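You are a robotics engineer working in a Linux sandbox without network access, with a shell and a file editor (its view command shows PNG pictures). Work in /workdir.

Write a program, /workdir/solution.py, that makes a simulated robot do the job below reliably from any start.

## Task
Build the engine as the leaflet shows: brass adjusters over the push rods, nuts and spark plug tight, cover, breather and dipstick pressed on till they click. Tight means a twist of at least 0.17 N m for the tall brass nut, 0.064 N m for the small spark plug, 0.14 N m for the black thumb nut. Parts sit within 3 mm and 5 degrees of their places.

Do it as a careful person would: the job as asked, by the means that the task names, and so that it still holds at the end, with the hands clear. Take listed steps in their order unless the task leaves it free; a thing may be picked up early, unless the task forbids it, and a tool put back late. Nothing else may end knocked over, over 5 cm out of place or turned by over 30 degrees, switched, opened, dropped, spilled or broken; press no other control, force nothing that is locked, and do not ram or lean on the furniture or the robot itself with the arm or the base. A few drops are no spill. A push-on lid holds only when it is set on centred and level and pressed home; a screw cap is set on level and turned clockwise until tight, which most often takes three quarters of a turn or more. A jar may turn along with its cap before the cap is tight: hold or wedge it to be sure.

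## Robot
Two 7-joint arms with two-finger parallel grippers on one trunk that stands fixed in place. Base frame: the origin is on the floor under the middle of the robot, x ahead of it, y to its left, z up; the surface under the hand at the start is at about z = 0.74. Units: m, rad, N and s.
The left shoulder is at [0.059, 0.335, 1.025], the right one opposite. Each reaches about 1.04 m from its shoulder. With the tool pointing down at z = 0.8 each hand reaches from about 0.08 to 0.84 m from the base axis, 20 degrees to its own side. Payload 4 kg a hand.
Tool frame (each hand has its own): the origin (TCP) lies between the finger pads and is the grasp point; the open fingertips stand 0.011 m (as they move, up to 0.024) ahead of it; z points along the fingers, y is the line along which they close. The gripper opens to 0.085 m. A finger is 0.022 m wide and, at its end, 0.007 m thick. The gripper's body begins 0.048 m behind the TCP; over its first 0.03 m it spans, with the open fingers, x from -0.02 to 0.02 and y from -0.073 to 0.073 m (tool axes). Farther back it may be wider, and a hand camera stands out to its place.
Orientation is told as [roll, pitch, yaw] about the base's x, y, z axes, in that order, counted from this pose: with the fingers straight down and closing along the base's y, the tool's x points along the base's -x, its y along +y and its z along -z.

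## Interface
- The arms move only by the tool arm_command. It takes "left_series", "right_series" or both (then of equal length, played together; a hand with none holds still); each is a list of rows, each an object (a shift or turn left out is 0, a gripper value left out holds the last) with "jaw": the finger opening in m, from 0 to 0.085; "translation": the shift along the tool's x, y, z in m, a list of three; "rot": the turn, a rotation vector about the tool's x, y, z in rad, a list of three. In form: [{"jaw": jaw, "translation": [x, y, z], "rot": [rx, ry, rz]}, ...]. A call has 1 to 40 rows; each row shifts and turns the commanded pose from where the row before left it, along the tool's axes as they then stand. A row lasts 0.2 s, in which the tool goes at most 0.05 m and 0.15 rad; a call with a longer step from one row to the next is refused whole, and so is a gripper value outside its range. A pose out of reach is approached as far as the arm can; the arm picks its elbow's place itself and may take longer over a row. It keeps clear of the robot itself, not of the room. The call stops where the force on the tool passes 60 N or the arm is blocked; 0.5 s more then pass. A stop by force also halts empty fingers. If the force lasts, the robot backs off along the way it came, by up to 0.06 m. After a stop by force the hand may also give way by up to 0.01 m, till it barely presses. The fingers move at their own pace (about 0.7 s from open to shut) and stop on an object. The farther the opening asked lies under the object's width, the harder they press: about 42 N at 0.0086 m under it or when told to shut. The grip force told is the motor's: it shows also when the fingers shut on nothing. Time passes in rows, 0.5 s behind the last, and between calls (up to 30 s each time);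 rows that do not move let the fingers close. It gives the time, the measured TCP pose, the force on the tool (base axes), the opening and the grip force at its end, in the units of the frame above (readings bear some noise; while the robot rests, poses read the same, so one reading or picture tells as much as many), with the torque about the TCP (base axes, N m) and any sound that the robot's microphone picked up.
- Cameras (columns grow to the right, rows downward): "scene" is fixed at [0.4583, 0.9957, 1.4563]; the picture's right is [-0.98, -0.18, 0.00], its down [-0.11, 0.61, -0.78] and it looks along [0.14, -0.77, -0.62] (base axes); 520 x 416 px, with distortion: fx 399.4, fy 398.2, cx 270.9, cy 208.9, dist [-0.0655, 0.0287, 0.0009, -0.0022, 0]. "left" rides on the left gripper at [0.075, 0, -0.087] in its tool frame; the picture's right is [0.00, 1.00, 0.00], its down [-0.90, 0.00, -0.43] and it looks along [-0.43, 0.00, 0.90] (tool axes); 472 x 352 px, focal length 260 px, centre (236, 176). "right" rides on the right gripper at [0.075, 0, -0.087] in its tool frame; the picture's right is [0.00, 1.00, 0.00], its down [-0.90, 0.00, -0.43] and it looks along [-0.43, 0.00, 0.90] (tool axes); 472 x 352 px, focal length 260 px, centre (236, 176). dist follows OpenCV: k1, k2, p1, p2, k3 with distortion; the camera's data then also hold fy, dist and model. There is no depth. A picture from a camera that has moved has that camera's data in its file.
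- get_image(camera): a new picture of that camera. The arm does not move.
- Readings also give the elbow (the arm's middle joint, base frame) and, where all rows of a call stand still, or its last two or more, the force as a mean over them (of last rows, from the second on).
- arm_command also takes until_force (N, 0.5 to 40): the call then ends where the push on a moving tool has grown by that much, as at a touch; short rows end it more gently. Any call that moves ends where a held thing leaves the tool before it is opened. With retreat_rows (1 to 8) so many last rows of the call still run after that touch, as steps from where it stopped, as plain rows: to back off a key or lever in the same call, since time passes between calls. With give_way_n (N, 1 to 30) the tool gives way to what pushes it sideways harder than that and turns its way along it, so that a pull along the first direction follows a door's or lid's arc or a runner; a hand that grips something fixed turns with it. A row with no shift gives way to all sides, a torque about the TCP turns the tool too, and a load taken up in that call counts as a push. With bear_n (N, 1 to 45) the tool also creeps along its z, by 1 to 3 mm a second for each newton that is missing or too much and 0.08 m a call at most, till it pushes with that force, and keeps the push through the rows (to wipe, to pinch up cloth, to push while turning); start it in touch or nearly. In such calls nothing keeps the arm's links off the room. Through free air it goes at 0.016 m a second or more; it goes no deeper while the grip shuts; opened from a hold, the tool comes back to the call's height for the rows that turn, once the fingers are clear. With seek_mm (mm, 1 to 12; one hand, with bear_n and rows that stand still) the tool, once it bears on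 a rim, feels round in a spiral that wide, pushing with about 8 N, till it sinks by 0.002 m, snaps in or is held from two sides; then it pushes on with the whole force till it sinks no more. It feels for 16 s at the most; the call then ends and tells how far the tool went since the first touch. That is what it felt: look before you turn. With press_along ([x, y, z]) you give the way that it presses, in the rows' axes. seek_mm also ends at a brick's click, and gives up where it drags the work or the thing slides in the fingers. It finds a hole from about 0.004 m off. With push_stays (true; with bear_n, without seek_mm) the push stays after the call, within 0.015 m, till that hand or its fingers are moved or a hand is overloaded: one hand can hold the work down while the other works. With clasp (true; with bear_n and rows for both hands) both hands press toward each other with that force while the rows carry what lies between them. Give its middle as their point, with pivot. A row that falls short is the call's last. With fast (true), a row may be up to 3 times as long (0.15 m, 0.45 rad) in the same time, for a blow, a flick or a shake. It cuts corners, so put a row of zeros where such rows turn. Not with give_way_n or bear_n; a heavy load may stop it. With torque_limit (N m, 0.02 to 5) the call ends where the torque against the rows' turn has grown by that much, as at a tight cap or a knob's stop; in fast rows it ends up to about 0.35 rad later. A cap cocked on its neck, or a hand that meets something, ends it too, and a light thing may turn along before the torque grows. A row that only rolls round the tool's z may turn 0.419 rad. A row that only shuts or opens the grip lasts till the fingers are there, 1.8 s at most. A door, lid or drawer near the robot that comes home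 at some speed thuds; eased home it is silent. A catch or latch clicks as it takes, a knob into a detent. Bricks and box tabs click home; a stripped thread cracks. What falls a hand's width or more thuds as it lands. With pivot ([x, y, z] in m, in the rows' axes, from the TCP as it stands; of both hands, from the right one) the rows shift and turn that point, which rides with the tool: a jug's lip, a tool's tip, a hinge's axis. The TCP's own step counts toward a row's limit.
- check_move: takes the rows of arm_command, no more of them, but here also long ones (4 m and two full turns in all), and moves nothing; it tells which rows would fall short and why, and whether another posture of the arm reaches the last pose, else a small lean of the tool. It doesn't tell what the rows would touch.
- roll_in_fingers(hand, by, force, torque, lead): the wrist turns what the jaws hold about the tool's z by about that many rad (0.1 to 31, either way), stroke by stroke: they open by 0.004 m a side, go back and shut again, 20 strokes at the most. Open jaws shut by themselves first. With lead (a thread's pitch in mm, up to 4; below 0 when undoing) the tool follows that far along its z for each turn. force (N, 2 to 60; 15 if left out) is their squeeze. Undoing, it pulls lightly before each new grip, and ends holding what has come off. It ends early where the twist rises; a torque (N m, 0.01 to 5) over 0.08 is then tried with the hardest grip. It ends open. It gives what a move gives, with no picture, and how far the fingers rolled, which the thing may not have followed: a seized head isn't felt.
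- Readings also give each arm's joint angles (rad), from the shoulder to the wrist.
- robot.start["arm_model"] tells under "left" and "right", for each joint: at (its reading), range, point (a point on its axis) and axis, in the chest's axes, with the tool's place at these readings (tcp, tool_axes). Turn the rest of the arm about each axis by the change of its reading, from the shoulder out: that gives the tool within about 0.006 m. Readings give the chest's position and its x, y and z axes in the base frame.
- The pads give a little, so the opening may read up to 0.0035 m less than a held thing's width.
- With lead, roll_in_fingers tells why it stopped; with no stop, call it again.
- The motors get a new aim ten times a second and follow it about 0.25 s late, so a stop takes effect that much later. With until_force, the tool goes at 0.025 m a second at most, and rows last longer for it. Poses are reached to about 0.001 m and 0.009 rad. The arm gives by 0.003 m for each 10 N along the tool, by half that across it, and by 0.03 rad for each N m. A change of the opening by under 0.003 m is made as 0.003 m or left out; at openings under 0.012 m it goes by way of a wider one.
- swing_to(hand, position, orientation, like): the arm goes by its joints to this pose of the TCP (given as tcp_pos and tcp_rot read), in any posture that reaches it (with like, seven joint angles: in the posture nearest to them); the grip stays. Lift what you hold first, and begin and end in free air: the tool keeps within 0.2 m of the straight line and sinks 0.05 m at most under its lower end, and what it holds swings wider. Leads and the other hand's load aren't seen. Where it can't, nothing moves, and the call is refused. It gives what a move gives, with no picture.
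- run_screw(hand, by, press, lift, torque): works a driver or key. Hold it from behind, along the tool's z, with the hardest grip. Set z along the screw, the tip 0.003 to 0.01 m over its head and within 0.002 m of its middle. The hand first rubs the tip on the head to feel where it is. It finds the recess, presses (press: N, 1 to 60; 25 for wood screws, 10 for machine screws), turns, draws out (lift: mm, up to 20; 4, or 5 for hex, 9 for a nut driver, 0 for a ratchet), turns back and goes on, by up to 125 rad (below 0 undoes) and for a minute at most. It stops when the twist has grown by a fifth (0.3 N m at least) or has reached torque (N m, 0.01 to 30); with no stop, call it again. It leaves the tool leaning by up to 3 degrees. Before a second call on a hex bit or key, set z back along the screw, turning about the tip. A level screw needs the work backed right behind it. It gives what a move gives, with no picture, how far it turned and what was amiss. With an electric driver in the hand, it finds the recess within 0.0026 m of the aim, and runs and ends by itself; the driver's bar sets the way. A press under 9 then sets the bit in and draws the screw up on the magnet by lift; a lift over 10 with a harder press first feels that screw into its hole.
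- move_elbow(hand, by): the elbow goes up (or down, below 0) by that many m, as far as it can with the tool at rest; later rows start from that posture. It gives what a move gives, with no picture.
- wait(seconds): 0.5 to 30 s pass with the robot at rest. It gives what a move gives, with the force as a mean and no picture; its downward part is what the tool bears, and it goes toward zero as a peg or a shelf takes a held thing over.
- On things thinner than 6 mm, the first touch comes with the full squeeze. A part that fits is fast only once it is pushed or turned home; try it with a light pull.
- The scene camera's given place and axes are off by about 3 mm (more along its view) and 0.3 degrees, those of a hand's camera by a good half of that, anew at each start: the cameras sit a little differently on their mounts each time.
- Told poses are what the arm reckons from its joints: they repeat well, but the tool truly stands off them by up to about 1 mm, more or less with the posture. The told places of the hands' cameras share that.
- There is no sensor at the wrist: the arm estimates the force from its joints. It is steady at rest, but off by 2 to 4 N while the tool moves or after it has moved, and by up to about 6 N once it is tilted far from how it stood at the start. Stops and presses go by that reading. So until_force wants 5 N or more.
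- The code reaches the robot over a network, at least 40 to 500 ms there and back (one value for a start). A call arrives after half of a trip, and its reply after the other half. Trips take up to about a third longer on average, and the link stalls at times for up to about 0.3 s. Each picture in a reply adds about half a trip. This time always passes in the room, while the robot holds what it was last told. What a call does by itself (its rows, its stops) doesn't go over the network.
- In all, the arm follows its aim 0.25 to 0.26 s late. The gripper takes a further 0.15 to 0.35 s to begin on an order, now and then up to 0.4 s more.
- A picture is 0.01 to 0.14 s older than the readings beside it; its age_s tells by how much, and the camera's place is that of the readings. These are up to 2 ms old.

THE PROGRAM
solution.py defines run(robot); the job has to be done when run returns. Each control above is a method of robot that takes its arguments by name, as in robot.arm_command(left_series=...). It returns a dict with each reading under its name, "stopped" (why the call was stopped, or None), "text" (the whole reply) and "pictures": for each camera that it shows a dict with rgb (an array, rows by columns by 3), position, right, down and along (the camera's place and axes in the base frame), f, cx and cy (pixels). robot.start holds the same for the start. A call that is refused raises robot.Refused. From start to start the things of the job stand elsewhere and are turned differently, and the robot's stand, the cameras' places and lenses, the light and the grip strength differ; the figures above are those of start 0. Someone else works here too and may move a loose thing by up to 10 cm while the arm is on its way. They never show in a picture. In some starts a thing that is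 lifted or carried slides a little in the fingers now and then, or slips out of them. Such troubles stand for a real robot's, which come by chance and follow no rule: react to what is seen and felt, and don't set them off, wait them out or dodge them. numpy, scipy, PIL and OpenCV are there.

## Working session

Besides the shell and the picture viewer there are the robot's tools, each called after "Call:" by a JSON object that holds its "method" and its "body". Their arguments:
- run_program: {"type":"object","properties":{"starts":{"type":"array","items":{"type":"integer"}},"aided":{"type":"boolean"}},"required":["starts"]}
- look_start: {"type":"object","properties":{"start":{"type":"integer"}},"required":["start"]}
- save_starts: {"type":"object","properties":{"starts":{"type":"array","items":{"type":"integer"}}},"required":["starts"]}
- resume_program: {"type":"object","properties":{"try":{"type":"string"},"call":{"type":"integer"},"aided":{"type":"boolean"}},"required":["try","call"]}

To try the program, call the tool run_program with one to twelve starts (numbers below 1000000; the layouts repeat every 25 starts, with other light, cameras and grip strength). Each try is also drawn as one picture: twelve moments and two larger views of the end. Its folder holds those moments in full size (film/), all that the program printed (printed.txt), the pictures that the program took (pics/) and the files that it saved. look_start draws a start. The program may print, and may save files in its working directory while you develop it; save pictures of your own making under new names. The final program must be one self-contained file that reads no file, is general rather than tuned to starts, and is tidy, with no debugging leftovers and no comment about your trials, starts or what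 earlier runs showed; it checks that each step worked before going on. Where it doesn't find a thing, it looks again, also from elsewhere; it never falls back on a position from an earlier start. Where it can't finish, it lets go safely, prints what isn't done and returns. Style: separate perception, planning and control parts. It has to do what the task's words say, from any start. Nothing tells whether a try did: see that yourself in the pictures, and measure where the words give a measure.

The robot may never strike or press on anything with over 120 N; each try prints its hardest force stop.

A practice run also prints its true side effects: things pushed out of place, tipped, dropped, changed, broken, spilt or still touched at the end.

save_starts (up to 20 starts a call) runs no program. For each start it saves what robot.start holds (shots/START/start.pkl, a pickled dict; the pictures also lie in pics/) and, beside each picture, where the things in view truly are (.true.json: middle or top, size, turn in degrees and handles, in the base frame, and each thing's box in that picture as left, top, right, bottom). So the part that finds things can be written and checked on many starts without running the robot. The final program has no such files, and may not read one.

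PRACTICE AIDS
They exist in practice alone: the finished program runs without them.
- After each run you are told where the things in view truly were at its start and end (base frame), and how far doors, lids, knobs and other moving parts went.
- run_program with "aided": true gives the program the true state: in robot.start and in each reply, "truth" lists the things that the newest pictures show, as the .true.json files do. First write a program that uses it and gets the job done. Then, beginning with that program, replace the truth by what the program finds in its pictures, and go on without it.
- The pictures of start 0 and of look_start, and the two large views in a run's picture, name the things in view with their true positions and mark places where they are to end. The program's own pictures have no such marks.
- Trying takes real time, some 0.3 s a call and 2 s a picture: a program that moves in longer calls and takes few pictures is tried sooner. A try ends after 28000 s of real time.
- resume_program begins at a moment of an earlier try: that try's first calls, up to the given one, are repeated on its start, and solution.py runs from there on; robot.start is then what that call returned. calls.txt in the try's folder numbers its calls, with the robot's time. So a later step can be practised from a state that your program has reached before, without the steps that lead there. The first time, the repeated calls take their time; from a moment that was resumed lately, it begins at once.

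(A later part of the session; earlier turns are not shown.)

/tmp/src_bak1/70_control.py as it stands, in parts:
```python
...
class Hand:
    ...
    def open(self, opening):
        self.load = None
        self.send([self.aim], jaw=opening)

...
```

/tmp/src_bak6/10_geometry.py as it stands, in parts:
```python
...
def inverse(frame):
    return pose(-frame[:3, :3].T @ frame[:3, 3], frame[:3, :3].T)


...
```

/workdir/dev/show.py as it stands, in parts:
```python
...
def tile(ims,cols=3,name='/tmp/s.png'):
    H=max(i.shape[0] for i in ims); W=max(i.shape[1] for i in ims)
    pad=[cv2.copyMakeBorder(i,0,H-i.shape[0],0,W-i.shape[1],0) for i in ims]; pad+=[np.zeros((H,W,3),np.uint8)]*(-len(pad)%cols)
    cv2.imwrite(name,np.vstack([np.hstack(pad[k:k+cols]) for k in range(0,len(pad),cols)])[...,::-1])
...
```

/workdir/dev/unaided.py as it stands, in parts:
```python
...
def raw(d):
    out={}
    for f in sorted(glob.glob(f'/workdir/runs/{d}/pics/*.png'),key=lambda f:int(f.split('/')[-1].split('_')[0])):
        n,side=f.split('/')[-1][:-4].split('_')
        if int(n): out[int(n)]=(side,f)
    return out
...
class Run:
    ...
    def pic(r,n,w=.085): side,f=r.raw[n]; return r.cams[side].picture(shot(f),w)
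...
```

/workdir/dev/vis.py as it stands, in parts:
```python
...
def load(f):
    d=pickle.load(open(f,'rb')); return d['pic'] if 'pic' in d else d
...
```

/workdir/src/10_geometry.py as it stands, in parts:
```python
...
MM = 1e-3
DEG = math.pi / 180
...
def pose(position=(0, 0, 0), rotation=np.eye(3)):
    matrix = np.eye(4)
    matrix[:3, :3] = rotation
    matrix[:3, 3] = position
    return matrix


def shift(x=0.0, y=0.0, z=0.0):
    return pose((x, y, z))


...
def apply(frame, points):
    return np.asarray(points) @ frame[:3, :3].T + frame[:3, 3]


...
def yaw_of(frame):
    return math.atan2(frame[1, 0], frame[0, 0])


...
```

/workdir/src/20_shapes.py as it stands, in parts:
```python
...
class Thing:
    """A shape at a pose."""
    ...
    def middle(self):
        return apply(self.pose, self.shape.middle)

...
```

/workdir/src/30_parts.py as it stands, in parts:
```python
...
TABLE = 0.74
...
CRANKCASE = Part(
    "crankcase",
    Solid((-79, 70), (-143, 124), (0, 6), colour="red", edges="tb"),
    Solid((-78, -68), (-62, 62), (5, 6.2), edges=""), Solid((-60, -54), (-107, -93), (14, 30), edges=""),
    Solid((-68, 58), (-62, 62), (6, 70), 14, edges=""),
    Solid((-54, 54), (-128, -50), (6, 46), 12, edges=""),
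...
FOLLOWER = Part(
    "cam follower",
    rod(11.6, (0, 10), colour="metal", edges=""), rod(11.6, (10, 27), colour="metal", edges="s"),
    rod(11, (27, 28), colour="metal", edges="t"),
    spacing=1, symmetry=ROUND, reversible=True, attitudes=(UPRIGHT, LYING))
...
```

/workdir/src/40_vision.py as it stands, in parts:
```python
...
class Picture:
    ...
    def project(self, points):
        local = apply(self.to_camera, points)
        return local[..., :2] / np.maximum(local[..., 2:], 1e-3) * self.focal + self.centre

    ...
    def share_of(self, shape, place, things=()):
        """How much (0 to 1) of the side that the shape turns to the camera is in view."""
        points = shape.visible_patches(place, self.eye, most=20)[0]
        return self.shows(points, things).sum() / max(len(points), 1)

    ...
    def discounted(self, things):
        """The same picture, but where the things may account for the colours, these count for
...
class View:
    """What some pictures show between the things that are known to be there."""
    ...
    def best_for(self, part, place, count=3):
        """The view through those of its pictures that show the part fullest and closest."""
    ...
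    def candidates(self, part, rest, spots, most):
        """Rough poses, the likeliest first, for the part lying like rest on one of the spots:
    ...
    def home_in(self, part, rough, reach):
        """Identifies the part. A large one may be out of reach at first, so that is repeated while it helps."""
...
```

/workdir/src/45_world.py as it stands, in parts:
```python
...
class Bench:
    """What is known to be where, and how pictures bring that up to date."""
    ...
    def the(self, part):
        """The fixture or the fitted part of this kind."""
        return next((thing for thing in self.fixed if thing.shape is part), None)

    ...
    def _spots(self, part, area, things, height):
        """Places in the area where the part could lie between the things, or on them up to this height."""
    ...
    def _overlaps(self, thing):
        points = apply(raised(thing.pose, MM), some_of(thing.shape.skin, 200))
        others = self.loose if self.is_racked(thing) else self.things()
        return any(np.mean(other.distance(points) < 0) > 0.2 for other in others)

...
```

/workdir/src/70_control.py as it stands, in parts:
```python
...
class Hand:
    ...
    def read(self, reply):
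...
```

```bash
cd /workdir; sed -n 80,173p src/30_parts.py; cat /tmp/t3.py; cat dev/unaided.py
```

```text
def walls(xs, ys, zs, thickness):
    spans = [((x, x + thickness), ys) for x in (xs[0], xs[1] - thickness)]
    spans += [(xs, (y, y + thickness)) for y in (ys[0], ys[1] - thickness)]
    return [Solid(*span, zs, colour="metal", edges="") for span in spans]


CRANKCASE = Part(
    "crankcase",
    Solid((-79, 70), (-143, 124), (0, 6), colour="red", edges="tb"),
    Solid((-78, -68), (-62, 62), (5, 6.2), edges=""), Solid((-60, -54), (-107, -93), (14, 30), edges=""),
    Solid((-68, 58), (-62, 62), (6, 70), 14, edges=""),
    Solid((-54, 54), (-128, -50), (6, 46), 12, edges=""),
    flange((70, 80), colour="metal", edges="t"),
    rod(40.5, (80, 117), edges="ts"),
    rod(73.5, (-101.7, -77.7), 0, 46.7, colour="black", frame=ALONG_Y),
    rod(20, (-110, -62), 0, 46.7, edges="", frame=ALONG_Y),
    rod(19.8, (46, 94.7), *OIL_TUBE, edges="ts"), hole(10.7, 94.7, *OIL_TUBE),
    rod(18, (46, 68), *NIPPLE, edges="ts"), rod(9.6, (68, 80), *NIPPLE, edges=""),
    *[hole(10.7, 80, -43, y) for y in VALVE_LINES],
    *[rod(11, (6, 12), x, y, edges="") for x in (-69, 60) for y in (-133, 114)],
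    *[rod(5.5, (80, 177), x, y, edges="ts") for x, y in STUDS], spacing=3)
SOCKETS = [(105, 20, 12.3, 14), (63, 20, 12.3, 14), (21, 18, 10.5, 17),  # y, outside, inside, top
           (-21, 14.5, 6.5, 33), (-63, 14.5, 6.5, 33), (-105, 20, 11.5, 51)]
RACK = Part(
    "rack", Solid((-20.2, 20.2), (-124, 124), (0, 3.5), colour="slate", edges="t"),
    *[rod(outside, (3.5, top), 0, y, edges="ts" if top > 20 else "") for y, outside, _, top in SOCKETS],
    *[hole(inside, top, 0, y) for y, _, inside, top in SOCKETS], spacing=2.5)
GASKET_REST = Part(
    "gasket rest", Solid((-24, 24), (-126, 126), (0, 2), colour="wood", edges="t"),
    *[Solid((-45, 45), (y - 4, y + 4), (2, 12), colour="wood", edges="t") for y in (-97, -39, 39, 97)],
    spacing=4, symmetry=2)
LEAFLET = Part(
    "leaflet", Solid((0, 304), (-213, 213), (-2, 0), colour="white", edges="t", frame=turn(y=-60 * DEG)),
    Solid((5, 200), (-215, 215), (0, 8), edges=""), spacing=8)

FOLLOWER = Part(
    "cam follower",
    rod(11.6, (0, 10), colour="metal", edges=""), rod(11.6, (10, 27), colour="metal", edges="s"),
    rod(11, (27, 28), colour="metal", edges="t"),
    spacing=1, symmetry=ROUND, reversible=True, attitudes=(UPRIGHT, LYING))
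BASE_GASKET = plate("base gasket", 1.5, "yellow")
HEAD_GASKET = plate("head gasket", 1.5, "copper")
BARREL = plate("barrel", 56, "black", hole(44.5, 56), hole(44.5, 0, frame=UPSIDE_DOWN), *cut_outs(0, frame=UPSIDE_DOWN),
               reversible=True, attitudes=ON_ANY_SIDE[:4])
HEAD = Part(
    "cylinder head", flange((0, 26), colour="metal", edges="t"), *[hole(6.5, 26, x, y) for x, y in STUDS],
    hole(9.5, 26, *PLUG_HOLE), hole(19, 26, *PLUG_HOLE), rod(5.5, (26, 69), *ROCKER_STUD, edges="ts"),
    *walls((-58, 14), (-24, 24), (26, 34), 4), *walls((-54.6, 10.6), (-20.5, 20.5), (26, 41.5), 2.7),
    Solid((-54.6, 10.6), (-20.5, 20.5), (41.5, 41.5), 3, edges="t"),
    Solid((-51.9, 7.9), (-17.8, 17.8), (41.5, 41.5), 1, edges="t"),
    *[hole(6, 26, -43, y) for y in VALVE_LINES], *[rod(15, (26, 41), 0, y, edges="t") for y in VALVE_LINES],
    spacing=2.5)
NUT = Part(
    "brass nut", rod(14.7, (0, 16.9), colour="yellow"), rod(22, (16.9, 30), colour="yellow"), hole(5.7, 30),
    symmetry=ROUND, attitudes=(LYING, UPRIGHT, UPSIDE_DOWN), tips=14 * DEG)
SPARK_PLUG = Part(
    "spark plug", rod(10, (0, 10), edges="bs"), rod(17, (10, 21), colour="metal", edges="ts"),
    rod(12.2, (21, 40), colour="white", edges="s"), rod(11.8, (40, 55), colour="metal", edges="s"),
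    rod(9.5, (55, 57), edges="t"), rod(5.8, (57, 66), colour="metal", edges="ts"),
    symmetry=ROUND, attitudes=(turn(y=-3 * DEG) @ LYING, UPRIGHT))
PUSH_ROD = Part(
    "push rod", rod(5.7, (1.5, 90.5), colour="metal", edges="s"), rod(3.8, (0, 92), colour="metal", edges="tb"),
    symmetry=ROUND, reversible=True, attitudes=(LYING,))
ROCKER = Part(
    "rocker", Solid((-8.1, 8.1), (-6.6, 6.6), (0, 32.3), 1.5, "metal"),
    hole(5.9, 32.3), hole(5.9, 0, frame=UPSIDE_DOWN),
    *[solid for y in VALVE_LINES for solid in (
        Solid((-24.5, 24), (y - 3.7, y + 3.7), (20.3, 24), colour="black", edges="b"),
        *[Solid(xs, (y - 3.7, y + 3.7), zs, colour="black", edges="t", frame=shift(z=32 * MM) @ turn(y=slope))
          for xs, zs, slope in (((-25.3, -2), (-5, 0), -0.25), ((2, 25.3), (-4, 0), 0.32))],
        rod(7.8, (26.5, 30.4), -20.5, y, colour="yellow", edges="t"))],
    *[hole(7.7, 14.5, 0, 26, frame=turn(z=angle) @ ALONG_Y) for angle in (0, math.pi)],
    attitudes=(UPRIGHT, UPSIDE_DOWN, *[turn(y=angle * DEG) for angle in (50, -49)],
               *[turn(x=angle * DEG) for angle in (69, -69, 90, -90)]))
THUMB_NUT = Part(
    "thumb nut", rod(14, (0, 3.5), colour="black", edges="b"), rod(21.7, (3.5, 14), colour="black"),
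    hole(5.8, 14), symmetry=ROUND, attitudes=(UPRIGHT, LYING, UPSIDE_DOWN))
COVER = Part(
    "rocker cover", Solid((-35.6, 35.6), (-23.7, 23.7), (0, 43), 4, "red"),
    *[Solid((-27, 27), (y - 1.5, y + 1.5), (43, 45), edges="t") for y in (-12, -4, 4, 12)],
    spacing=2.5, symmetry=2, attitudes=ON_ANY_SIDE)
DIPSTICK = Part(
    "dipstick", rod(4.5, (0, 35.5), colour="metal", edges="s"), rod(11, (35.5, 44.5), colour="black", edges="s"),
    rod(19.3, (44.5, 62.5), colour="yellow", edges="bs"), rod(17, (62.5, 64), colour="yellow", edges="t"),
    symmetry=ROUND, attitudes=(LYING,))
BREATHER = Part(
    "breather", rod(17.4, (0, 10), colour="black", edges="bs"), rod(28.7, (10, 13), edges=""),
    rod(27.9, (13, 26), colour="blue", edges="bs"), rod(28.7, (26, 29.2), colour="metal", edges="t"),
    symmetry=ROUND, attitudes=(UPRIGHT, LYING, UPSIDE_DOWN))

# Where parts stand in the rack, and how deep.
RACKED = {SPARK_PLUG: ([shift(0, 21 * MM, 7 * MM)], 10 * MM),
          PUSH_ROD: ([shift(0, y * MM, 5 * MM) for y in (-21, -63)], 28 * MM)}
GASKETS, GASKET_LEVEL = (BASE_GASKET, HEAD_GASKET), 12 * MM
exec(open('/workdir/dev/unaided.py').read())
r=Run('053_start17')
for s,c in r.cams.items(): M=inverse(CAMERA_MOUNT)@c.mount; print(s,M[:3,3]*1e3,rotation_vector(M)/DEG)
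pics=[r.pic(n) for n in r.ns[:10]]
b=Bench(); b.search(pics,thorough=True); report(b,pics)
b.locate_engine([r.pic(n) for n in r.ns[10:13]]); print(b.the(CRANKCASE).pose[:3,3]*1e3)
pickle.dump([(t.shape.name,t.pose) for t in b.things()],open('/workdir/dev/bench17.pkl','wb'))
"""pictures of an untraced run"""
exec(open('/workdir/dev/show.py').read())
import glob,json,time
def raw(d):
    out={}
    for f in sorted(glob.glob(f'/workdir/runs/{d}/pics/*.png'),key=lambda f:int(f.split('/')[-1].split('_')[0])):
        n,side=f.split('/')[-1][:-4].split('_')
        if int(n): out[int(n)]=(side,f)
    return out
def shot(f): return {**json.load(open(f[:-3]+'json')),'rgb':cv2.imread(f)[...,::-1].copy()}
TOLD={s.side:s.cam['told_mount'] for s in shots('051_start259').values()}
class Run:
    def __init__(r,d):
        r.raw=raw(d); r.ns=list(r.raw); r.cams={}
        for side in ('right','left'):
            ss=[shot(r.raw[n][1]) for n in r.ns[:10] if r.raw[n][0]==side]; c=r.cams[side]=Camera()
            c.calibrate(ss,[Picture(s).camera@inverse(TOLD[side]) for s in ss])
    def pic(r,n,w=.085): side,f=r.raw[n]; return r.cams[side].picture(shot(f),w)
def report(b,pics):
    for t in b.things():
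        s=View(pics,b.things(t)).best_for(t.shape,t.pose).judge(t.shape,t.pose)
        print('  %-14s'%t.shape.name,t.middle*1e3,'up %.2f yaw %.0f'%(t.pose[2,2],yaw_of(t.pose)/DEG),'%.2f (%.2f/%.2f)'%(s.score,s.edges,s.colours))
    print('  missing',[p.name for p in b.missing().elements()])
```

```bash
cd /workdir; cat src/40_vision.py
```

```text
# =============================================================================
# Perception: pictures, and finding shapes in them by their colours and edges.
# =============================================================================

class Picture:
    """A picture with its camera's pose and, once these are known, the tint that the mat has to that
    camera and the gripper that shows in it."""

    def __init__(self, data):
        axes = np.column_stack([data["right"], data["down"], data["along"]])
        self.stand_at(pose(data["position"], Rotation.from_matrix(axes).as_matrix()))
        self.focal = data["f"]
        self.centre = np.array([data["cx"], data["cy"]]) - 0.5
        self.rgb = np.asarray(data["rgb"], np.float32)
        self.size = np.array(self.rgb.shape[1::-1])
        self.tones = cv2.GaussianBlur(np.log(self.rgb + 25), (0, 0), 0.5)
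        self.mat_tint = self.gripper = None

    def stand_at(self, camera):
        self.camera, self.eye, self.to_camera = camera, camera[:3, 3], inverse(camera)

    def project(self, points):
        local = apply(self.to_camera, points)
        return local[..., :2] / np.maximum(local[..., 2:], 1e-3) * self.focal + self.centre

    def frames(self, points, border=3):
        pixels = self.project(points)
        return ((pixels > border) & (pixels < self.size - 1 - border)).all(-1)

    def shows(self, points, things=()):
        """Which of the points are in the picture, hidden neither by the gripper nor by the things."""
        shown = self.frames(points)
        for screen in filter(None, [self.gripper, *things]):
            shown[shown] = ~screen.hides(points[shown], self.eye)
        return shown

    def share_of(self, shape, place, things=()):
        """How much (0 to 1) of the side that the shape turns to the camera is in view."""
        points = shape.visible_patches(place, self.eye, most=20)[0]
        return self.shows(points, things).sum() / max(len(points), 1)

    def outline(self, shape, place, things=()):
        """The edge points of the shape that show, with their pixels and normals in the picture."""
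        points, tangents = shape.visible_edges(apply(inverse(place), self.eye))
        shown = self.shows(apply(place, points), things)
        points, tangents = points[shown], tangents[shown]
        pixels = self.project(apply(place, points))
        runs = unit(self.project(apply(place, points + 0.1 * MM * tangents)) - pixels)
        return points, pixels, runs[:, ::-1] * [1, -1]

    def tints(self):
        """For each pixel, log(red / green), log(blue / green) and log(green)."""
        logs = np.log(cv2.GaussianBlur(self.rgb, (0, 0), 0.6) + 8)
        return np.stack([logs[..., 0] - logs[..., 1], logs[..., 2] - logs[..., 1], logs[..., 1]])

    @cached_property
    def colour_maps(self):
        """For each of the colours, how well each pixel matches it, with the mat as the yardstick."""
        tints = self.tints()
        greenish = (np.abs(tints[0] - self.mat_tint[0]) < 0.11) & (np.abs(tints[1] - self.mat_tint[1]) < 0.13)
        mat = np.median(tints[:, greenish], 1) if greenish.mean() > 0.02 else self.mat_tint
        tints = (tints - mat[:, None, None]).astype(np.float32)
        maps = [np.prod([np.clip(0.5 + np.minimum(tint - low, high - tint) / softness, 0, 1)
                         for tint, (low, high), softness in zip(tints, ranges, (0.08, 0.08, 0.25))], 0)
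                for ranges in COLOURS.values()]
        return np.array(maps, np.float16)

    def discounted(self, things):
        """The same picture, but where the things may account for the colours, these count for
        less, and the mat is not missed."""
        masks = {is_red: np.zeros(self.size[::-1], np.uint8) for is_red in (False, True)}
        for thing in [self.gripper, *things]:
            for body in thing.shape.bodies:
                corners = apply(thing.pose, body.corners)
                if apply(self.to_camera, corners)[:, 2].min() > 0.01:
                    outline = cv2.convexHull(np.rint(self.project(corners)).astype(np.int32))
                    cv2.fillConvexPoly(masks[body.colour == "red"], outline, 1)
        anything, red = (cv2.dilate(mask, np.ones((5, 5))) > 0 for mask in masks.values())
        other = copy.copy(self)
        other.edge_maps, other.colour_maps = self.edge_maps, self.colour_maps.copy()
        for colour, layer in zip(COLOURS, other.colour_maps):
            layer[anything | red if colour == "red" else anything] *= 0.65
        other.colour_maps[COLOUR_NUMBERS["mat"], anything | red] = 0.8
        return other

    @cached_property
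    def edge_maps(self):
        """For each of twelve normals, how clearly an edge runs across it at each pixel."""
        across, down = (cv2.Scharr(self.tones, cv2.CV_32F, *d) / 32 for d in ((1, 0), (0, 1)))
        xx, xy, yy = ((a * b).sum(2) for a, b in ((across, across), (across, down), (down, down)))
        angles = np.arange(12) * math.pi / 6
        maps = [((xx - yy) * math.cos(a) + 2 * xy * math.sin(a)) / (xx + yy + 0.06 ** 2) for a in angles]
        return np.array([cv2.GaussianBlur(m, (0, 0), 0.8) for m in maps], np.float16)

    def look_up(self, maps, layers, points):
        """The maps' values, each point in its own layer, where the points fall."""
        pixels = np.clip(np.rint(self.project(points)), 0, self.size - 1).astype(int)
        return maps[layers, pixels[..., 1], pixels[..., 0]].astype(np.float32)

    def edge_scores(self, shape, place, shifts, things=()):
        """How well the shape's edges lie on the picture's after each shift, and how many show."""
        points, _, normals = self.outline(shape, place, things)
        if len(points) < 8:
            return np.zeros(len(shifts)), 0
        some = some_of(np.arange(len(points)), 160)
        layers = np.rint(np.arctan2(normals[some, 1], normals[some, 0]) * 12 / math.pi).astype(int) % 12
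        moved = apply(place, points[some]) + shifts[:, None]
        return self.look_up(self.edge_maps, layers, moved).mean(1), len(points)

    def colour_scores(self, shape, place, shifts, things=()):
        """How well the shape's colours match the picture's after each shift, and how many show."""
        points, colours = shape.visible_patches(place, self.eye)
        shown = self.shows(points, things)
        if not shown.any():
            return np.zeros(len(shifts)), 0
        return self.look_up(self.colour_maps, colours[shown], points[shown] + shifts[:, None]).mean(1), shown.sum()

    def nearest_edges(self, pixels, normals, reach):
        """For each pixel, how far along its normal an edge lies, and how clear that is (0 to 1)."""
        steps = np.arange(-2 * math.ceil(reach) - 2, 2 * math.ceil(reach) + 3) / 2
        lines = pixels[:, None] + steps[:, None] * normals[:, None]
        aside = normals[:, None, ::-1] * [1, -1]
        profiles = sum(sample(self.tones, lines + k * aside) for k in (-0.8, 0, 0.8)) / 3
        slopes = np.linalg.norm(profiles[:, 2:] - profiles[:, :-2], axis=2)
        before, here, after = slopes[:, :-2], slopes[:, 1:-1], slopes[:, 2:]
        clarity = np.where((here >= before) & (here > after), here ** 2 / (here ** 2 + 0.12 ** 2), 0)
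        offsets = steps[2:-2] + 0.25 * (after - before) / np.maximum(2 * here - before - after, 1e-6)
        best = np.argmax(clarity * np.sqrt(here) * np.exp(-(steps[2:-2] / reach) ** 2), 1)
        rows = np.arange(len(pixels))
        return np.clip(offsets[rows, best], -reach - 1, reach + 1), clarity[rows, best]


def sample(image, pixels):
    """The image's values at an array (rows by columns by 2) of pixels."""
    return cv2.remap(image, pixels.astype(np.float32), None, cv2.INTER_LINEAR,
                     borderMode=cv2.BORDER_REPLICATE)


def grid(spans, step, axes=np.eye(3)):
    """Shifts on a grid that reaches this far to both sides along each of the axes."""
    lines = [np.arange(-round(span / step), round(span / step) + 1) * step for span in spans]
    return np.stack(np.meshgrid(*lines), -1).reshape(-1, len(spans)) @ axes[:, :len(spans)].T


@dataclass
class Sighting:
    """A pose for a shape, with how well its edges and its colours (0 to 1) bear it out,
    and by how much its score leads that of poses which look much the same."""
    pose: np.ndarray
    edges: float
    colours: float
    lead: float = 1.0

    @property
    def score(self):
        return math.sqrt(max(self.edges, 0) * self.colours)


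class View:
    """What some pictures show between the things that are known to be there."""

    def __init__(self, pictures, things=()):
        self.pictures, self.things = list(pictures), list(things)

    def scores(self, shape, place, shifts=np.zeros((1, 3))):
        """How well the edges and how well the colours match after each of the shifts."""
        means = []
        for measure in (Picture.edge_scores, Picture.colour_scores):
            results = [measure(picture, shape, place, shifts, self.things) for picture in self.pictures]
            total = sum((scores * count for scores, count in results), np.zeros(len(shifts)))
            means.append(total / max(sum(count for _, count in results), 1))
        return means

    def judge(self, shape, place):
        edges, colours = self.scores(shape, place)
        return Sighting(place, float(edges[0]), float(colours[0]))

    def best_of(self, shape, places, shifts, costs=0.0):
        """The best match among the poses after any of the shifts."""
        best = []
        for place in places:
            edges, colours = self.scores(shape, place, shifts)
            totals = edges + 0.5 * colours - costs
            best.append((totals.max(), shift(*shifts[totals.argmax()]) @ place))
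        return max(best, key=lambda pair: pair[0])[1]

    def fit(self, shape, guess, freedom, about=None, reaches=(3, 2, 1.5, 1.5)):
        """Moves the shape from the guess until its edges lie on those of the pictures.

        freedom is the spread allowed in three shifts and three turns, in the axes of about
        (by default the base's, at the shape's middle); 0 holds that one fixed.
        """
        about = shift(*apply(guess, shape.middle)) if about is None else about
        held, spread = inverse(about) @ guess, np.array(freedom, float)
        basis = np.diag(spread)[spread > 0]

        def placed(values):
            twist = values @ basis
            return about @ shift(*twist[:3]) @ turn(*twist[3:]) @ held

        values = np.zeros(len(basis))
        for reach in reaches:
            nudged = [placed(values + 0.01 * nudge) for nudge in np.eye(len(basis))]
            slopes, offsets, clarity = self._edge_offsets(shape, placed(values), nudged, reach)
            slopes, step = slopes / 0.01, np.zeros(len(basis))
            for _ in range(4):
                weights = clarity / (1 + ((offsets - slopes @ step) / (0.4 * reach)) ** 2) ** 2
                step = np.linalg.solve(slopes.T * weights @ slopes + np.eye(len(basis)),
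                                       slopes.T @ (weights * offsets) - values)
            values = values + step
        return placed(values)

    def _edge_offsets(self, shape, place, nudged, reach):
        """For each edge point: how far each nudged pose moves it, and the edge found near it."""
        rows = [(np.zeros((0, len(nudged))), np.zeros(0), np.zeros(0))]
        for picture in self.pictures:
            points, pixels, normals = picture.outline(shape, place, self.things)
            if len(points):
                moved = np.array([picture.project(apply(other, points)) - pixels for other in nudged])
                rows.append((np.sum(moved * normals, 2).T, *picture.nearest_edges(pixels, normals, reach)))
        return [np.concatenate(column) for column in zip(*rows)]

    def best_for(self, part, place, count=3):
        """The view through those of its pictures that show the part fullest and closest."""
        middle = apply(place, part.middle)

        def worth(picture):
            return picture.share_of(part, place, self.things) / np.linalg.norm(picture.eye - middle)

        return View(sorted(self.pictures, key=worth, reverse=True)[:count], self.things)

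    def settle(self, part, place, reach, spin):
        """A sighting of a part that rests within reach and within the angle spin of this pose."""
        turns = part.can_turn(place)
        while True:
            middle, step = apply(place, part.middle), max(reach / 7, 0.6 * MM)
            angles = np.linspace(-spin, spin, 5) if turns else [0]
            places = [spun(place, angle, middle) for angle in angles]
            place = self.best_of(part, places, grid([reach] * 2, step))
            if reach < 7 * MM and (spin < 0.15 or not turns):
                break
            reach, spin = reach / 2, spin / 2.5
        return self.judge(part, self.fit(part, place, (3 * MM, 3 * MM, 0, 0, 0, 0.05 * turns)))

    def settle_freely(self, part, place):
        """A sighting of a part that may lie on something, and so be higher than at this pose, and tilted."""
        for reach, tilt in ((6 * MM, 6 * DEG), (3 * MM, 3 * DEG), (1.5 * MM, 1.5 * DEG)):
            middle = apply(place, part.middle)
            places = [shift(*middle) @ turn(*lean) @ shift(*-middle) @ place for lean in grid((tilt, tilt), tilt)]
            place = self.best_of(part, places, grid([reach] * 3, reach / 3))
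        place = self.fit(part, place, (2 * MM, 2 * MM, 2 * MM, 0.03, 0.03, 0.05))
        return self.judge(part, raised(place, max(TABLE - Thing(part, place).lowest, 0)))

    def candidates(self, part, rest, spots, most):
        """Rough poses, the likeliest first, for the part lying like rest on one of the spots:
        its colours show inside its outline, and the mat outside."""
        points, colours, halo = part.seen_from_above(rest)
        main = np.bincount(colours).argmax()
        own = points[colours == main]
        anchor = own[np.argmin(np.linalg.norm(own - own.mean(0), axis=1) + 1.2 * np.maximum(own[:, 2] - 0.06, 0))]
        centring = shift(-anchor[0], -anchor[1], 0)
        seen = self._matches(spots + UP * anchor[2], main)
        likely = np.nansum(seen, 0) > 0.3 * np.maximum(np.isfinite(seen).sum(0), 1)
        spots, shown = spots[likely], np.isfinite(seen[:, likely])
        if not len(spots):
            return []
        count = max(24, round(part.radius / (5 * MM))) if part.can_turn(rest) else 1
        frames = [turn(z=2 * math.pi * k / count) @ centring for k in range(count)]
        scores = np.array([self._mean_match(spots, shown, apply(frame, points), colours)
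                           * self._mean_match(spots, shown, apply(frame, halo), COLOUR_NUMBERS["mat"])
                           for frame in frames])
        found = []
        while len(found) < most and scores.max() > 0.15:
            row, column = np.unravel_index(scores.argmax(), scores.shape)
            found.append(shift(*spots[column]) @ frames[row] @ rest)
            scores[:, np.linalg.norm(spots - spots[column], axis=1) < min(0.5 * part.radius, 0.04)] = 0
        return found

    def _matches(self, points, colour):
        """For each picture and point, how well it has the colour; not a number where it is hidden."""
        matches = np.reshape([picture.look_up(picture.colour_maps, colour, points) for picture in self.pictures],
                             (len(self.pictures), len(points)))
        promising = (matches > 0.4).any(0)
        for picture, row in zip(self.pictures, matches):
            shown = promising.copy()
            shown[promising] = picture.shows(points[promising], self.things)
            row[~shown] = np.nan
        return matches

    def _mean_match(self, spots, shown, offsets, colours):
        """For each spot, how well the points round it have their colours in the pictures that show it."""
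        total, count = np.zeros(len(spots)), np.full(len(spots), 0.3 * len(offsets))
        for picture, mask in zip(self.pictures, shown):
            probes = spots[mask, None] + offsets
            inside = picture.frames(probes)
            total[mask] += np.sum(picture.look_up(picture.colour_maps, colours, probes) * inside, 1)
            count[mask] += inside.sum(1)
        return total / count

    def search(self, part, rest, spots, most):
        """Sightings, one by one, of the part lying like rest on one of the spots."""
        for rough in self.candidates(part, rest, spots, most):
            yield self.best_for(part, rough).home_in(part, rough, min(3 * MM + part.radius / 4, 0.025))

    def home_in(self, part, rough, reach):
        """Identifies the part. A large one may be out of reach at first, so that is repeated while it helps."""
        sighting = self.identify(part, rough, reach)
        while part.radius > 0.06 and sighting.score > 0.25:
            better = self.identify(part, sighting.pose, reach)
            if better.score < sighting.score + 0.02:
                break
            sighting = better
        return sighting

    def identify(self, part, rough, reach):
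        """A sighting of the part within reach of the rough pose, which may be the wrong way round."""
        spin = min(reach / part.radius, 0.4)
        best, *others = sorted((self.settle(part, guess, reach, spin) for guess in part.look_alikes(rough)),
                               key=lambda sighting: -sighting.score)
        return replace(best, lead=best.score - others[0].score) if others else best


class Camera:
    """A hand's camera. It sits a little off the place that its pictures tell, and has a colour cast."""

    def __init__(self):
        self.told_mount = self.mount = CAMERA_MOUNT
        self.mat_tint = np.array([-0.22, -0.18, 4.8])
        self.calibrated = False

    def calibrate(self, shots, tools):
        """Learns the mat's tint from shots that show mostly mat, taken from these tool poses,
        and the true mount from how the open fingers show in them."""
        view = View(Picture(shot) for shot in shots)
        self.mat_tint = np.median([picture.tints()[:, :picture.size[1] // 2] for picture in view.pictures], (0, 2, 3))
        told = [apply(inverse(tool), picture.eye) for tool, picture in zip(tools, view.pictures)]
        self.told_mount = pose(np.mean(told, 0), CAMERA_MOUNT[:3, :3])
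        for picture in view.pictures:
            picture.stand_at(CAMERA_MOUNT)
        shifts = grid([9 * MM] * 3, 0.75 * MM)
        scores = sum(picture.edge_scores(OPEN_PADS, np.eye(4), shifts)[0] for picture in view.pictures)
        pads = view.fit(OPEN_PADS, shift(*shifts[scores.argmax()]), [20 * MM] * 3 + [0.002] * 3,
                        reaches=(2, 1.5, 1.5, 1.5))
        self.mount, self.calibrated = inverse(pads) @ CAMERA_MOUNT, True

    def picture(self, shot, opening):
        picture = Picture(shot)
        tool = picture.camera @ inverse(self.told_mount)
        picture.stand_at(tool @ self.mount)
        picture.mat_tint, picture.gripper = self.mat_tint, Thing(fingers(round(opening / MM)), tool)
        return picture


def sight_load(picture, load):
    """A sighting, in the tool's frame, of the load. It may sit a little off between the pads,
    or its weight may have slid it further, either as it was lifted or as it hangs now."""
    view, tool, part = View([picture]), picture.gripper.pose, load.shape
    slides = [unit(down * [1, 0, 1]) * k * MM for down in (load.down, -tool[2, :3]) for k in range(3, 11)]
    offsets = np.vstack([grid((2 * MM, 0, 2 * MM), MM), slides])
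    shifts, lengths = offsets @ tool[:3, :3].T, np.linalg.norm(offsets, axis=1) / MM
    edges = view.scores(part, tool @ load.pose, shifts)[0]
    best = np.argmax(edges - np.minimum(0.06 * lengths, 0.17 + 0.008 * lengths))
    freedom = (0.5 * MM, 0.1 * MM, 0.5 * MM, 0.001, 0.003, 0.001)
    seen = view.fit(part, shift(*shifts[best]) @ tool @ load.pose, freedom, about=tool @ shift(*load.pinch))
    sighting = view.judge(part, seen)
    return Sighting(inverse(tool) @ seen, sighting.edges, sighting.colours)
```

```bash
cd /workdir; export OMP_NUM_THREADS=1; cat dev/show.py | head -60; cat > /tmp/t4.py <<'EOF'
exec(open('/workdir/dev/unaided.py').read())
r=Run('053_start17')
pics=[r.pic(n) for n in r.ns[:10]]
byname={p.name:p for p in Bench.SEARCH_ORDER}
b=Bench()
for n,p in pickle.load(open('/workdir/dev/bench17.pkl','rb')):
    t=Thing(byname[n],p)
    print(n,(t.middle*1e3).round())
    if n=='cam follower' and abs(t.middle[0]-.714)<.01: continue
    (b.fixed if t.shape in Bench.FIXTURES else b.loose).append(t)
true=shift(.6318,.0683,.746)
eng=b.the(CRANKCASE); print('engine frame',apply(inverse(eng.pose),true[:3,3])*1e3, yaw_of(eng.pose)/DEG)
things=b.things()
for k,p in enumerate(pics): print(k,p.eye.round(2),'share %.2f'%p.share_of(FOLLOWER,true,things))
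spots=b._spots(FOLLOWER,b.MAT,things,6*MM)
d=np.linalg.norm(spots[:,:2]-true[:2,3],axis=1); print('nearest spot',d.min()*1e3,spots[d.argmin()])
view=View([p.discounted(things) for p in pics],things)
c=view.candidates(FOLLOWER,FOLLOWER.rests[0],spots,200)
print(len(c),[ (k,round(np.linalg.norm(x[:2,3]-true[:2,3])*1e3,1)) for k,x in enumerate(c) if np.linalg.norm(x[:2,3]-true[:2,3])<.012])
s=view.best_for(FOLLOWER,true).home_in(FOLLOWER,true,7*MM); print(s.score,s.edges,s.colours,s.pose[:3,3], b._overlaps(Thing(FOLLOWER,s.pose)))
s=View(pics,things).best_for(FOLLOWER,true).home_in(FOLLOWER,true,7*MM); print(s.score,s.edges,s.colours,s.pose[:3,3], b._overlaps(Thing(FOLLOWER,s.pose)))
EOF
time python3 /tmp/t4.py
```

```text
exec(open('/workdir/dev/data.py').read())
def tile(ims,cols=3,name='/tmp/s.png'):
    H=max(i.shape[0] for i in ims); W=max(i.shape[1] for i in ims)
    pad=[cv2.copyMakeBorder(i,0,H-i.shape[0],0,W-i.shape[1],0) for i in ims]; pad+=[np.zeros((H,W,3),np.uint8)]*(-len(pad)%cols)
    cv2.imwrite(name,np.vstack([np.hstack(pad[k:k+cols]) for k in range(0,len(pad),cols)])[...,::-1])
def near(s,part,xy): return min((t for t in s.loose if t.shape is part),key=lambda t:np.linalg.norm(t.middle[:2]-xy))
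def first_survey(d):
    """Fitter, pictures of the first survey of a traced run"""
    st,c=calls(d)
    class R: Refused=KeyError; start=st
    f=Fitter(R()); pics=[]; got={h.side:([],[]) for h in f.hands}; H={h.side:h for h in f.hands}; truth=[st.get('truth')]
    for n,k,o in c:
        if 'left_tcp_pos' in o and n!='get_image': [h.read(o) for h in f.hands]
        if n=='get_image':
            got[k['camera']][0].append(dec(o)['pictures'][k['camera']]); got[k['camera']][1].append(H[k['camera']].pose); truth.append(o.get('truth'))
            if sum(len(g[0]) for g in got.values())==10: break
    for h in f.hands: h.camera.calibrate(*got[h.side]); pics+=[h.camera.picture(s,.085) for s in got[h.side][0]]
    return f,pics,true_things(truth)
def zoom(s,part,P,z=3,n=400,dots=True,at=None):
    im=cv2.resize((255*(s.pic.rgb/255)**.8).astype(np.uint8),None,fx=z,fy=z,interpolation=cv2.INTER_CUBIC)
    _,px,_=s.pic.outline(part,P)
    for u,v in (px+.5)*z-.5 if dots else (): cv2.circle(im,(round(u),round(v)),1,(255,0,0),-1)
    u,v=(s.pic.project(apply(P,part.middle if at is None else at))*z).astype(int); return cv2.getRectSubPix(im,(n,n),(int(u),int(v)))
def held(s): return s.pic.gripper.pose@s.load.pose
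crankcase [565.  91. 829.]
leaflet [908. 248. 872.]
rack [ 700. -219.  766.]
gasket rest [701. 404. 746.]
base gasket [700. 332. 753.]
head gasket [700. 468. 753.]
barrel [403. 309. 768.]
cylinder head [459. 488. 775.]
rocker cover [ 611. -355.  763.]
spark plug [ 700. -198.  780.]
push rod [ 700. -282.  791.]
push rod [ 700. -240.  791.]
breather [843. -59. 755.]
dipstick [ 453. -340.  750.]
brass nut [720.  72. 751.]
brass nut [795. -44. 751.]
brass nut [ 766. -261.  751.]
brass nut [ 421. -114.  751.]
rocker [ 583. -210.  756.]
thumb nut [679. -45. 747.]
cam follower [426. 113. 754.]
cam follower [ 714. -199.  757.]
engine frame [ 62.1 -31.8   6. ] 0.020129871412146495
0 [ 0.4 -0.1  1.1] share 0.00
1 [ 0.4 -0.4  1.1] share 0.00
2 [ 0.7 -0.4  1.1] share 0.00
3 [ 0.7 -0.1  1.1] share 1.00
4 [0.4 0.3 1.1] share 0.00
5 [0.4 0.5 1.1] share 0.00
6 [0.7 0.5 1.1] share 0.00
7 [0.7 0.3 1.1] share 1.00
8 [0.7 0.1 1.1] share 1.00
9 [0.4 0.1 1.1] share 0.00
nearest spot 1.0630145812734106 [0.6 0.1 0.7]
200 [(23, np.float64(2.0)), (196, np.float64(5.9))]
0.6943017287380012 0.6683406957843959 0.7212711923262652 [0.6 0.1 0.7] False
0.8122429338129623 0.6663318608431208 0.9901051147311342 [0.6 0.1 0.7] False
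real	0m3.230s
user	0m2.828s
sys	0m0.388s
```

Call:
{"method": "look_start", "body": {"start": 17}}

```text
t: 0.0
left_tcp_pos: [0.4627, 0.285, 1.0663]
left_tcp_rot: [0.0, 0.0, 0.0]
left_contact_force: [0.0, 0.0, 0.0]
left_wrist_torque: [0.0, 0.0, 0.0]
left_grip_width: 0.0853
left_grasp_force: 0.0
left_joint angles: [-0.627, 0.412, -1.089, 1.503, 0.367, 1.447, 2.669]
left_elbow: [0.188, 0.4329, 1.4121]
right_tcp_pos: [0.3242, -0.5558, 1.0641]
right_tcp_rot: [-0.002, 0.002, 0.004]
right_contact_force: [0.0, 0.0, 0.0]
right_wrist_torque: [0.0, 0.0, 0.0]
right_grip_width: 0.0853
right_grasp_force: 0.0
right_joint angles: [-0.564, 0.094, 0.162, 1.702, -0.014, 1.347, -2.41]
right_elbow: [0.0921, -0.3561, 1.444]
chest position: [0.0, 0.0, 1.0247]
chest axes: [[1.0, -0.0002, 0.0], [0.0002, 1.0, 0.0], [0.0, 0.0, 1.0]]
pictures: runs/054_start17/pics/000_scene.png, runs/054_start17/pics/000_right.png, runs/054_start17/pics/000_left.png
```

View /workdir/runs/054_start17/pics/000_scene.png

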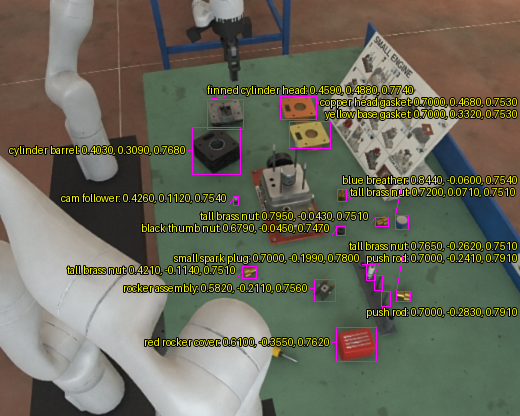

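Call:
{"method": "save_starts", "body": {"starts": [17,42]}}

```text
shots/17: start.pkl, pics/000_scene.true.json, pics/000_right.true.json, pics/000_left.true.json
shots/42: start.pkl, pics/000_scene.true.json, pics/000_right.true.json, pics/000_left.true.json
```

```bash
cd /workdir; python3 - <<'EOF'
import json,glob
for s in (17,42):
    for f in glob.glob(f'shots/{s}/pics/*.true.json'):
        d=json.load(open(f))
        items=d if isinstance(d,list) else d.get('things',d)
        for t in items:
            if 'follow' in str(t) or 'crank' in str(t) or 'engine' in str(t): print(s,f.split('_')[-1],t)
EOF
ls shots | tr '\n' ' '; grep -n -i follower runs/053_start17/*.txt | head -8
```

```text
17 scene.true.json {'name': 'cam follower', 'centre': [0.426, 0.112, 0.754], 'size': [0.012, 0.012, 0.028], 'yaw': 158.0, 'tilt': 0, 'foot_top_z': [0.74, 0.768], 'box': [233, 196, 238, 205]}
17 right.true.json {'name': 'cam follower', 'centre': [0.426, 0.112, 0.754], 'size': [0.012, 0.012, 0.028], 'yaw': 158.0, 'tilt': 0, 'foot_top_z': [0.74, 0.768]}
17 left.true.json {'name': 'cam follower', 'centre': [0.426, 0.112, 0.754], 'size': [0.012, 0.012, 0.028], 'yaw': 158.0, 'tilt': 0, 'foot_top_z': [0.74, 0.768], 'box': [110, 76, 126, 86]}
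42 scene.true.json {'name': 'cam follower', 'centre': [0.426, 0.112, 0.754], 'size': [0.012, 0.012, 0.028], 'yaw': 158.0, 'tilt': 0, 'foot_top_z': [0.74, 0.768], 'box': [308, 218, 313, 229]}
42 right.true.json {'name': 'cam follower', 'centre': [0.426, 0.112, 0.754], 'size': [0.012, 0.012, 0.028], 'yaw': 158.0, 'tilt': 0, 'foot_top_z': [0.74, 0.768], 'box': [398, 94, 414, 104]}
42 left.true.json {'name': 'cam follower', 'centre': [0.426, 0.112, 0.754], 'size': [0.012, 0.012, 0.028], 'yaw': 158.0, 'tilt': 0, 'foot_top_z': [0.74, 0.768], 'box': [187, 97, 196, 107]}
0 1 10 11 17 2 25 3 4 42 5 6 7 8 9 runs/053_start17/printed.txt:1:cam follower: the cam follower is not where it was
runs/053_start17/printed.txt:2:cam follower: the cam follower is not where it was
runs/053_start17/printed.txt:3:cam follower: no cam follower is in sight and within reach
runs/053_start17/printed.txt:4:cam follower: no cam follower is in sight and within reach
runs/053_start17/printed.txt:5:cam follower: no cam follower is in sight and within reach
runs/053_start17/printed.txt:6:cam follower: the cam follower is not where it was
runs/053_start17/printed.txt:7:cam follower: no cam follower is in sight and within reach
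runs/053_start17/printed.txt:8:cam follower: the cam follower is not where it was
```

```bash
cd /workdir; export OMP_NUM_THREADS=1; cat > /tmp/t5.py <<'EOF'
exec(open('/workdir/dev/unaided.py').read())
r=Run('053_start17')
byname={p.name:p for p in Bench.SEARCH_ORDER}
b=Bench()
for n,p in pickle.load(open('/workdir/dev/bench17.pkl','rb')):
    t=Thing(byname[n],p)
    if n=='cam follower' and abs(t.middle[0]-.714)<.01: continue
    (b.fixed if t.shape in Bench.FIXTURES else b.loose).append(t)
true=shift(.6318,.0683,.746); things=b.things()
rows=[]
for n in r.ns:
    d=json.load(open(r.raw[n][1][:-3]+'json')); eye=np.array(d['position']); v=true[:3,3]-eye; dist=np.linalg.norm(v)
    if dist<.30 and v@np.array(d['along'])/dist>.78 and eye[0]>.625: rows.append((round(dist,3),n,eye.round(3).tolist()))
seen=[];out=[]
for d,n,e in sorted(rows):
    if all(np.linalg.norm(np.subtract(e,s))>.03 for s in seen): seen.append(e); out.append((d,n,e))
print(out)
ims=[]
for d,n,e in out[:6]:
    p=r.pic(n); z=4
    im=cv2.resize((255*(p.rgb/255)**.7).astype(np.uint8),None,fx=z,fy=z,interpolation=cv2.INTER_CUBIC)
    u,v=(p.project(true[:3,3]+[0,0,.03])*z).astype(int); ims.append(cv2.getRectSubPix(im,(520,520),(int(u),int(v))))
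tile(ims)
EOF
python3 /tmp/t5.py
```

```text
[(np.float64(0.172), 1062, [0.655, 0.051, 0.916]), (np.float64(0.27), 2412, [0.708, 0.206, 0.966]), (np.float64(0.275), 1054, [0.677, -0.143, 0.915])]
```

View /tmp/s.png

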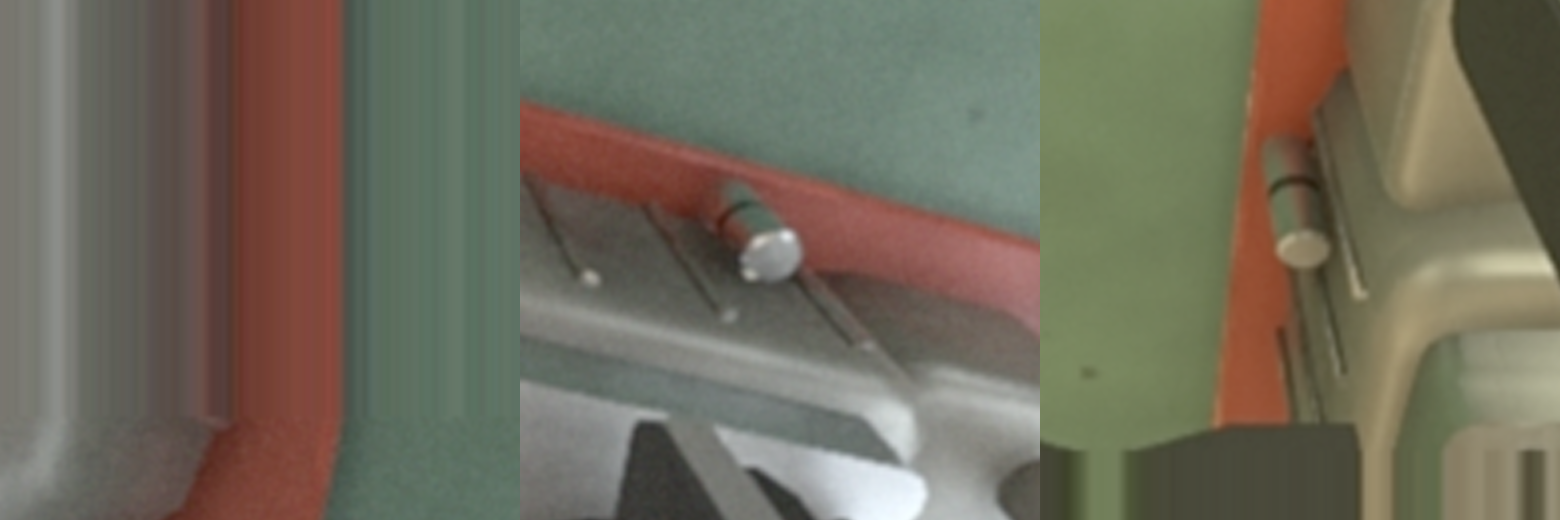

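```bash
cd /workdir; export OMP_NUM_THREADS=1; cat > /tmp/c17.py <<'EOF'
exec(open('/workdir/dev/unaided.py').read())
r=Run('053_start17')
byname={p.name:p for p in Bench.SEARCH_ORDER}
b=Bench()
for n,p in pickle.load(open('/workdir/dev/bench17.pkl','rb')):
    t=Thing(byname[n],p)
    if n=='cam follower' and abs(t.middle[0]-.714)<.01: continue
    (b.fixed if t.shape in Bench.FIXTURES else b.loose).append(t)
true=shift(.6318,.0683,.746); things=b.things(); E=b.the(CRANKCASE).pose
EOF
cat > /tmp/t5.py <<'EOF'
exec(open('/tmp/c17.py').read())
def px(n,u,v,z=4):
    p=r.pic(n); c=(p.project(true[:3,3]+[0,0,.03])*z).astype(int)
    q=(np.array([u,v])-259.5+c+.5)/z-.5
    d=p.camera[:3,:3]@np.array([*((q-p.centre)/p.focal),1]); return p.eye,d/np.linalg.norm(d)
def onz(n,u,v,h):
    e,d=px(n,u,v); return apply(inverse(E),e+d*(TABLE+h-e[2])/d[2])*1e3
def tri(a,b):
    (e1,d1),(e2,d2)=px(*a),px(*b); t=np.linalg.lstsq(np.array([d1,-d2]).T,e2-e1,rcond=None)[0]
    return apply(inverse(E),(e1+d1*t[0]+e2+d2*t[1])/2)*1e3, np.linalg.norm(e1+d1*t[0]-e2-d2*t[1])*1e3
np.set_printoptions(precision=1,suppress=True)
print('wall foot',onz(2412,590-520,192,.006),onz(2412,930-520,285,.006),onz(2412,690-520,219,.006),onz(1054,1335-1040,78,.006))
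print('rib feet',onz(2412,643-520,205,.006),onz(2412,523-520,176,.006),onz(1054,1313-1040,108,.006),onz(1054,1280-1040,330,.006))
print('rib top',tri((2412,865-520,347),(1054,1360-1040,293)),tri((2412,728-520,315),(1054,1338-1040,372)))
print('follower top',tri((2412,772-520,255),(1054,1303-1040,248)))
EOF
python3 /tmp/t5.py; cat dev/t_route.py | head -50
```

```text
wall foot [54.8 -1.   6. ] [ 53.7 -92.7   6. ] [ 54.6 -27.    6. ] [ 51.3 -55.6   6. ]
rib feet [ 55.  -14.5   6. ] [54.4 15.7  6. ] [ 55.3 -45.6   6. ] [54.5 44.4  6. ]
rib top (array([ 55.1, -46.4,  52.5]), np.float64(0.41790705683255447)) (array([ 54.9, -16.5,  51.5]), np.float64(0.8791170364950373))
follower top (array([ 61.3, -31.7,  32.7]), np.float64(0.5250804314454288))
exec(open('/workdir/dev/t_plan.py').read().split("if __name__")[0])
PARTS={p.name:p for p in Bench.SEARCH_ORDER}
def desc(T): return '%d/%d'%(heading(T)/DEG,np.degrees(np.arctan2(-T[2,0],-T[2,2]))*-1)
for s in map(int,sys.argv[1:]):
    r=R(); r.start=survey(s)[0]; f=Fitter(r); B=f.bench; t0=time.time(); out=[]
    for n,P in pickle.load(open(f'/tmp/bench{s}.pkl','rb')): (B.fixed if PARTS[n] in B.FIXTURES else B.loose).append(Thing(PARTS[n],P))
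    B.remember([])
    for step in STEPS:
        goal=raised(B.seat(step),step.travel); txt=step.part.name.split()[-1][:4]+':'
        for k in range(4):
            try: leg=f.choose(step.part,raised(goal,step.drop))
            except Trouble as e: txt+='NONE'; B.loose.remove(f.loose(step.part)[0]); break
            txt+='%s%s(%s>%s c%.1f p%d,%d)'%('' if leg.thing.shape is step.part else '!'+leg.thing.shape.name,leg.hand.side[0],desc(leg.take.place@leg.hold.tool),desc(leg.leave.place@leg.hold.tool),leg.cost,round((leg.take.opening-leg.hold.width)*1e3),round((leg.leave.opening-leg.hold.width)*1e3))
            if leg.final: B.loose.remove(leg.thing); break
            leg.thing.pose=leg.leave.resting
        th=Thing(step.part,goal); room=Room(B.things()); B.fixed.append(th)
        try:
            if step.torque: h,T,o=screwing_grip(th,B.seat(step),room,f.hands); txt+=' s%s%s z%.0f'%(h.side[0],desc(T),(T[2,3]-fingertip(o-.01)-goal[2,3])*1e3)
            elif step.travel: h,T=pressing_pose(th,room,f.hands); txt+=' p%s%s'%(h.side[0],desc(T))
        except Trouble as e: txt+=' FAIL '+str(e)
        th.pose=B.seat(step); out.append(txt)
    print(s,'%.0fs'%(time.time()-t0),' '.join(out),flush=True)
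```

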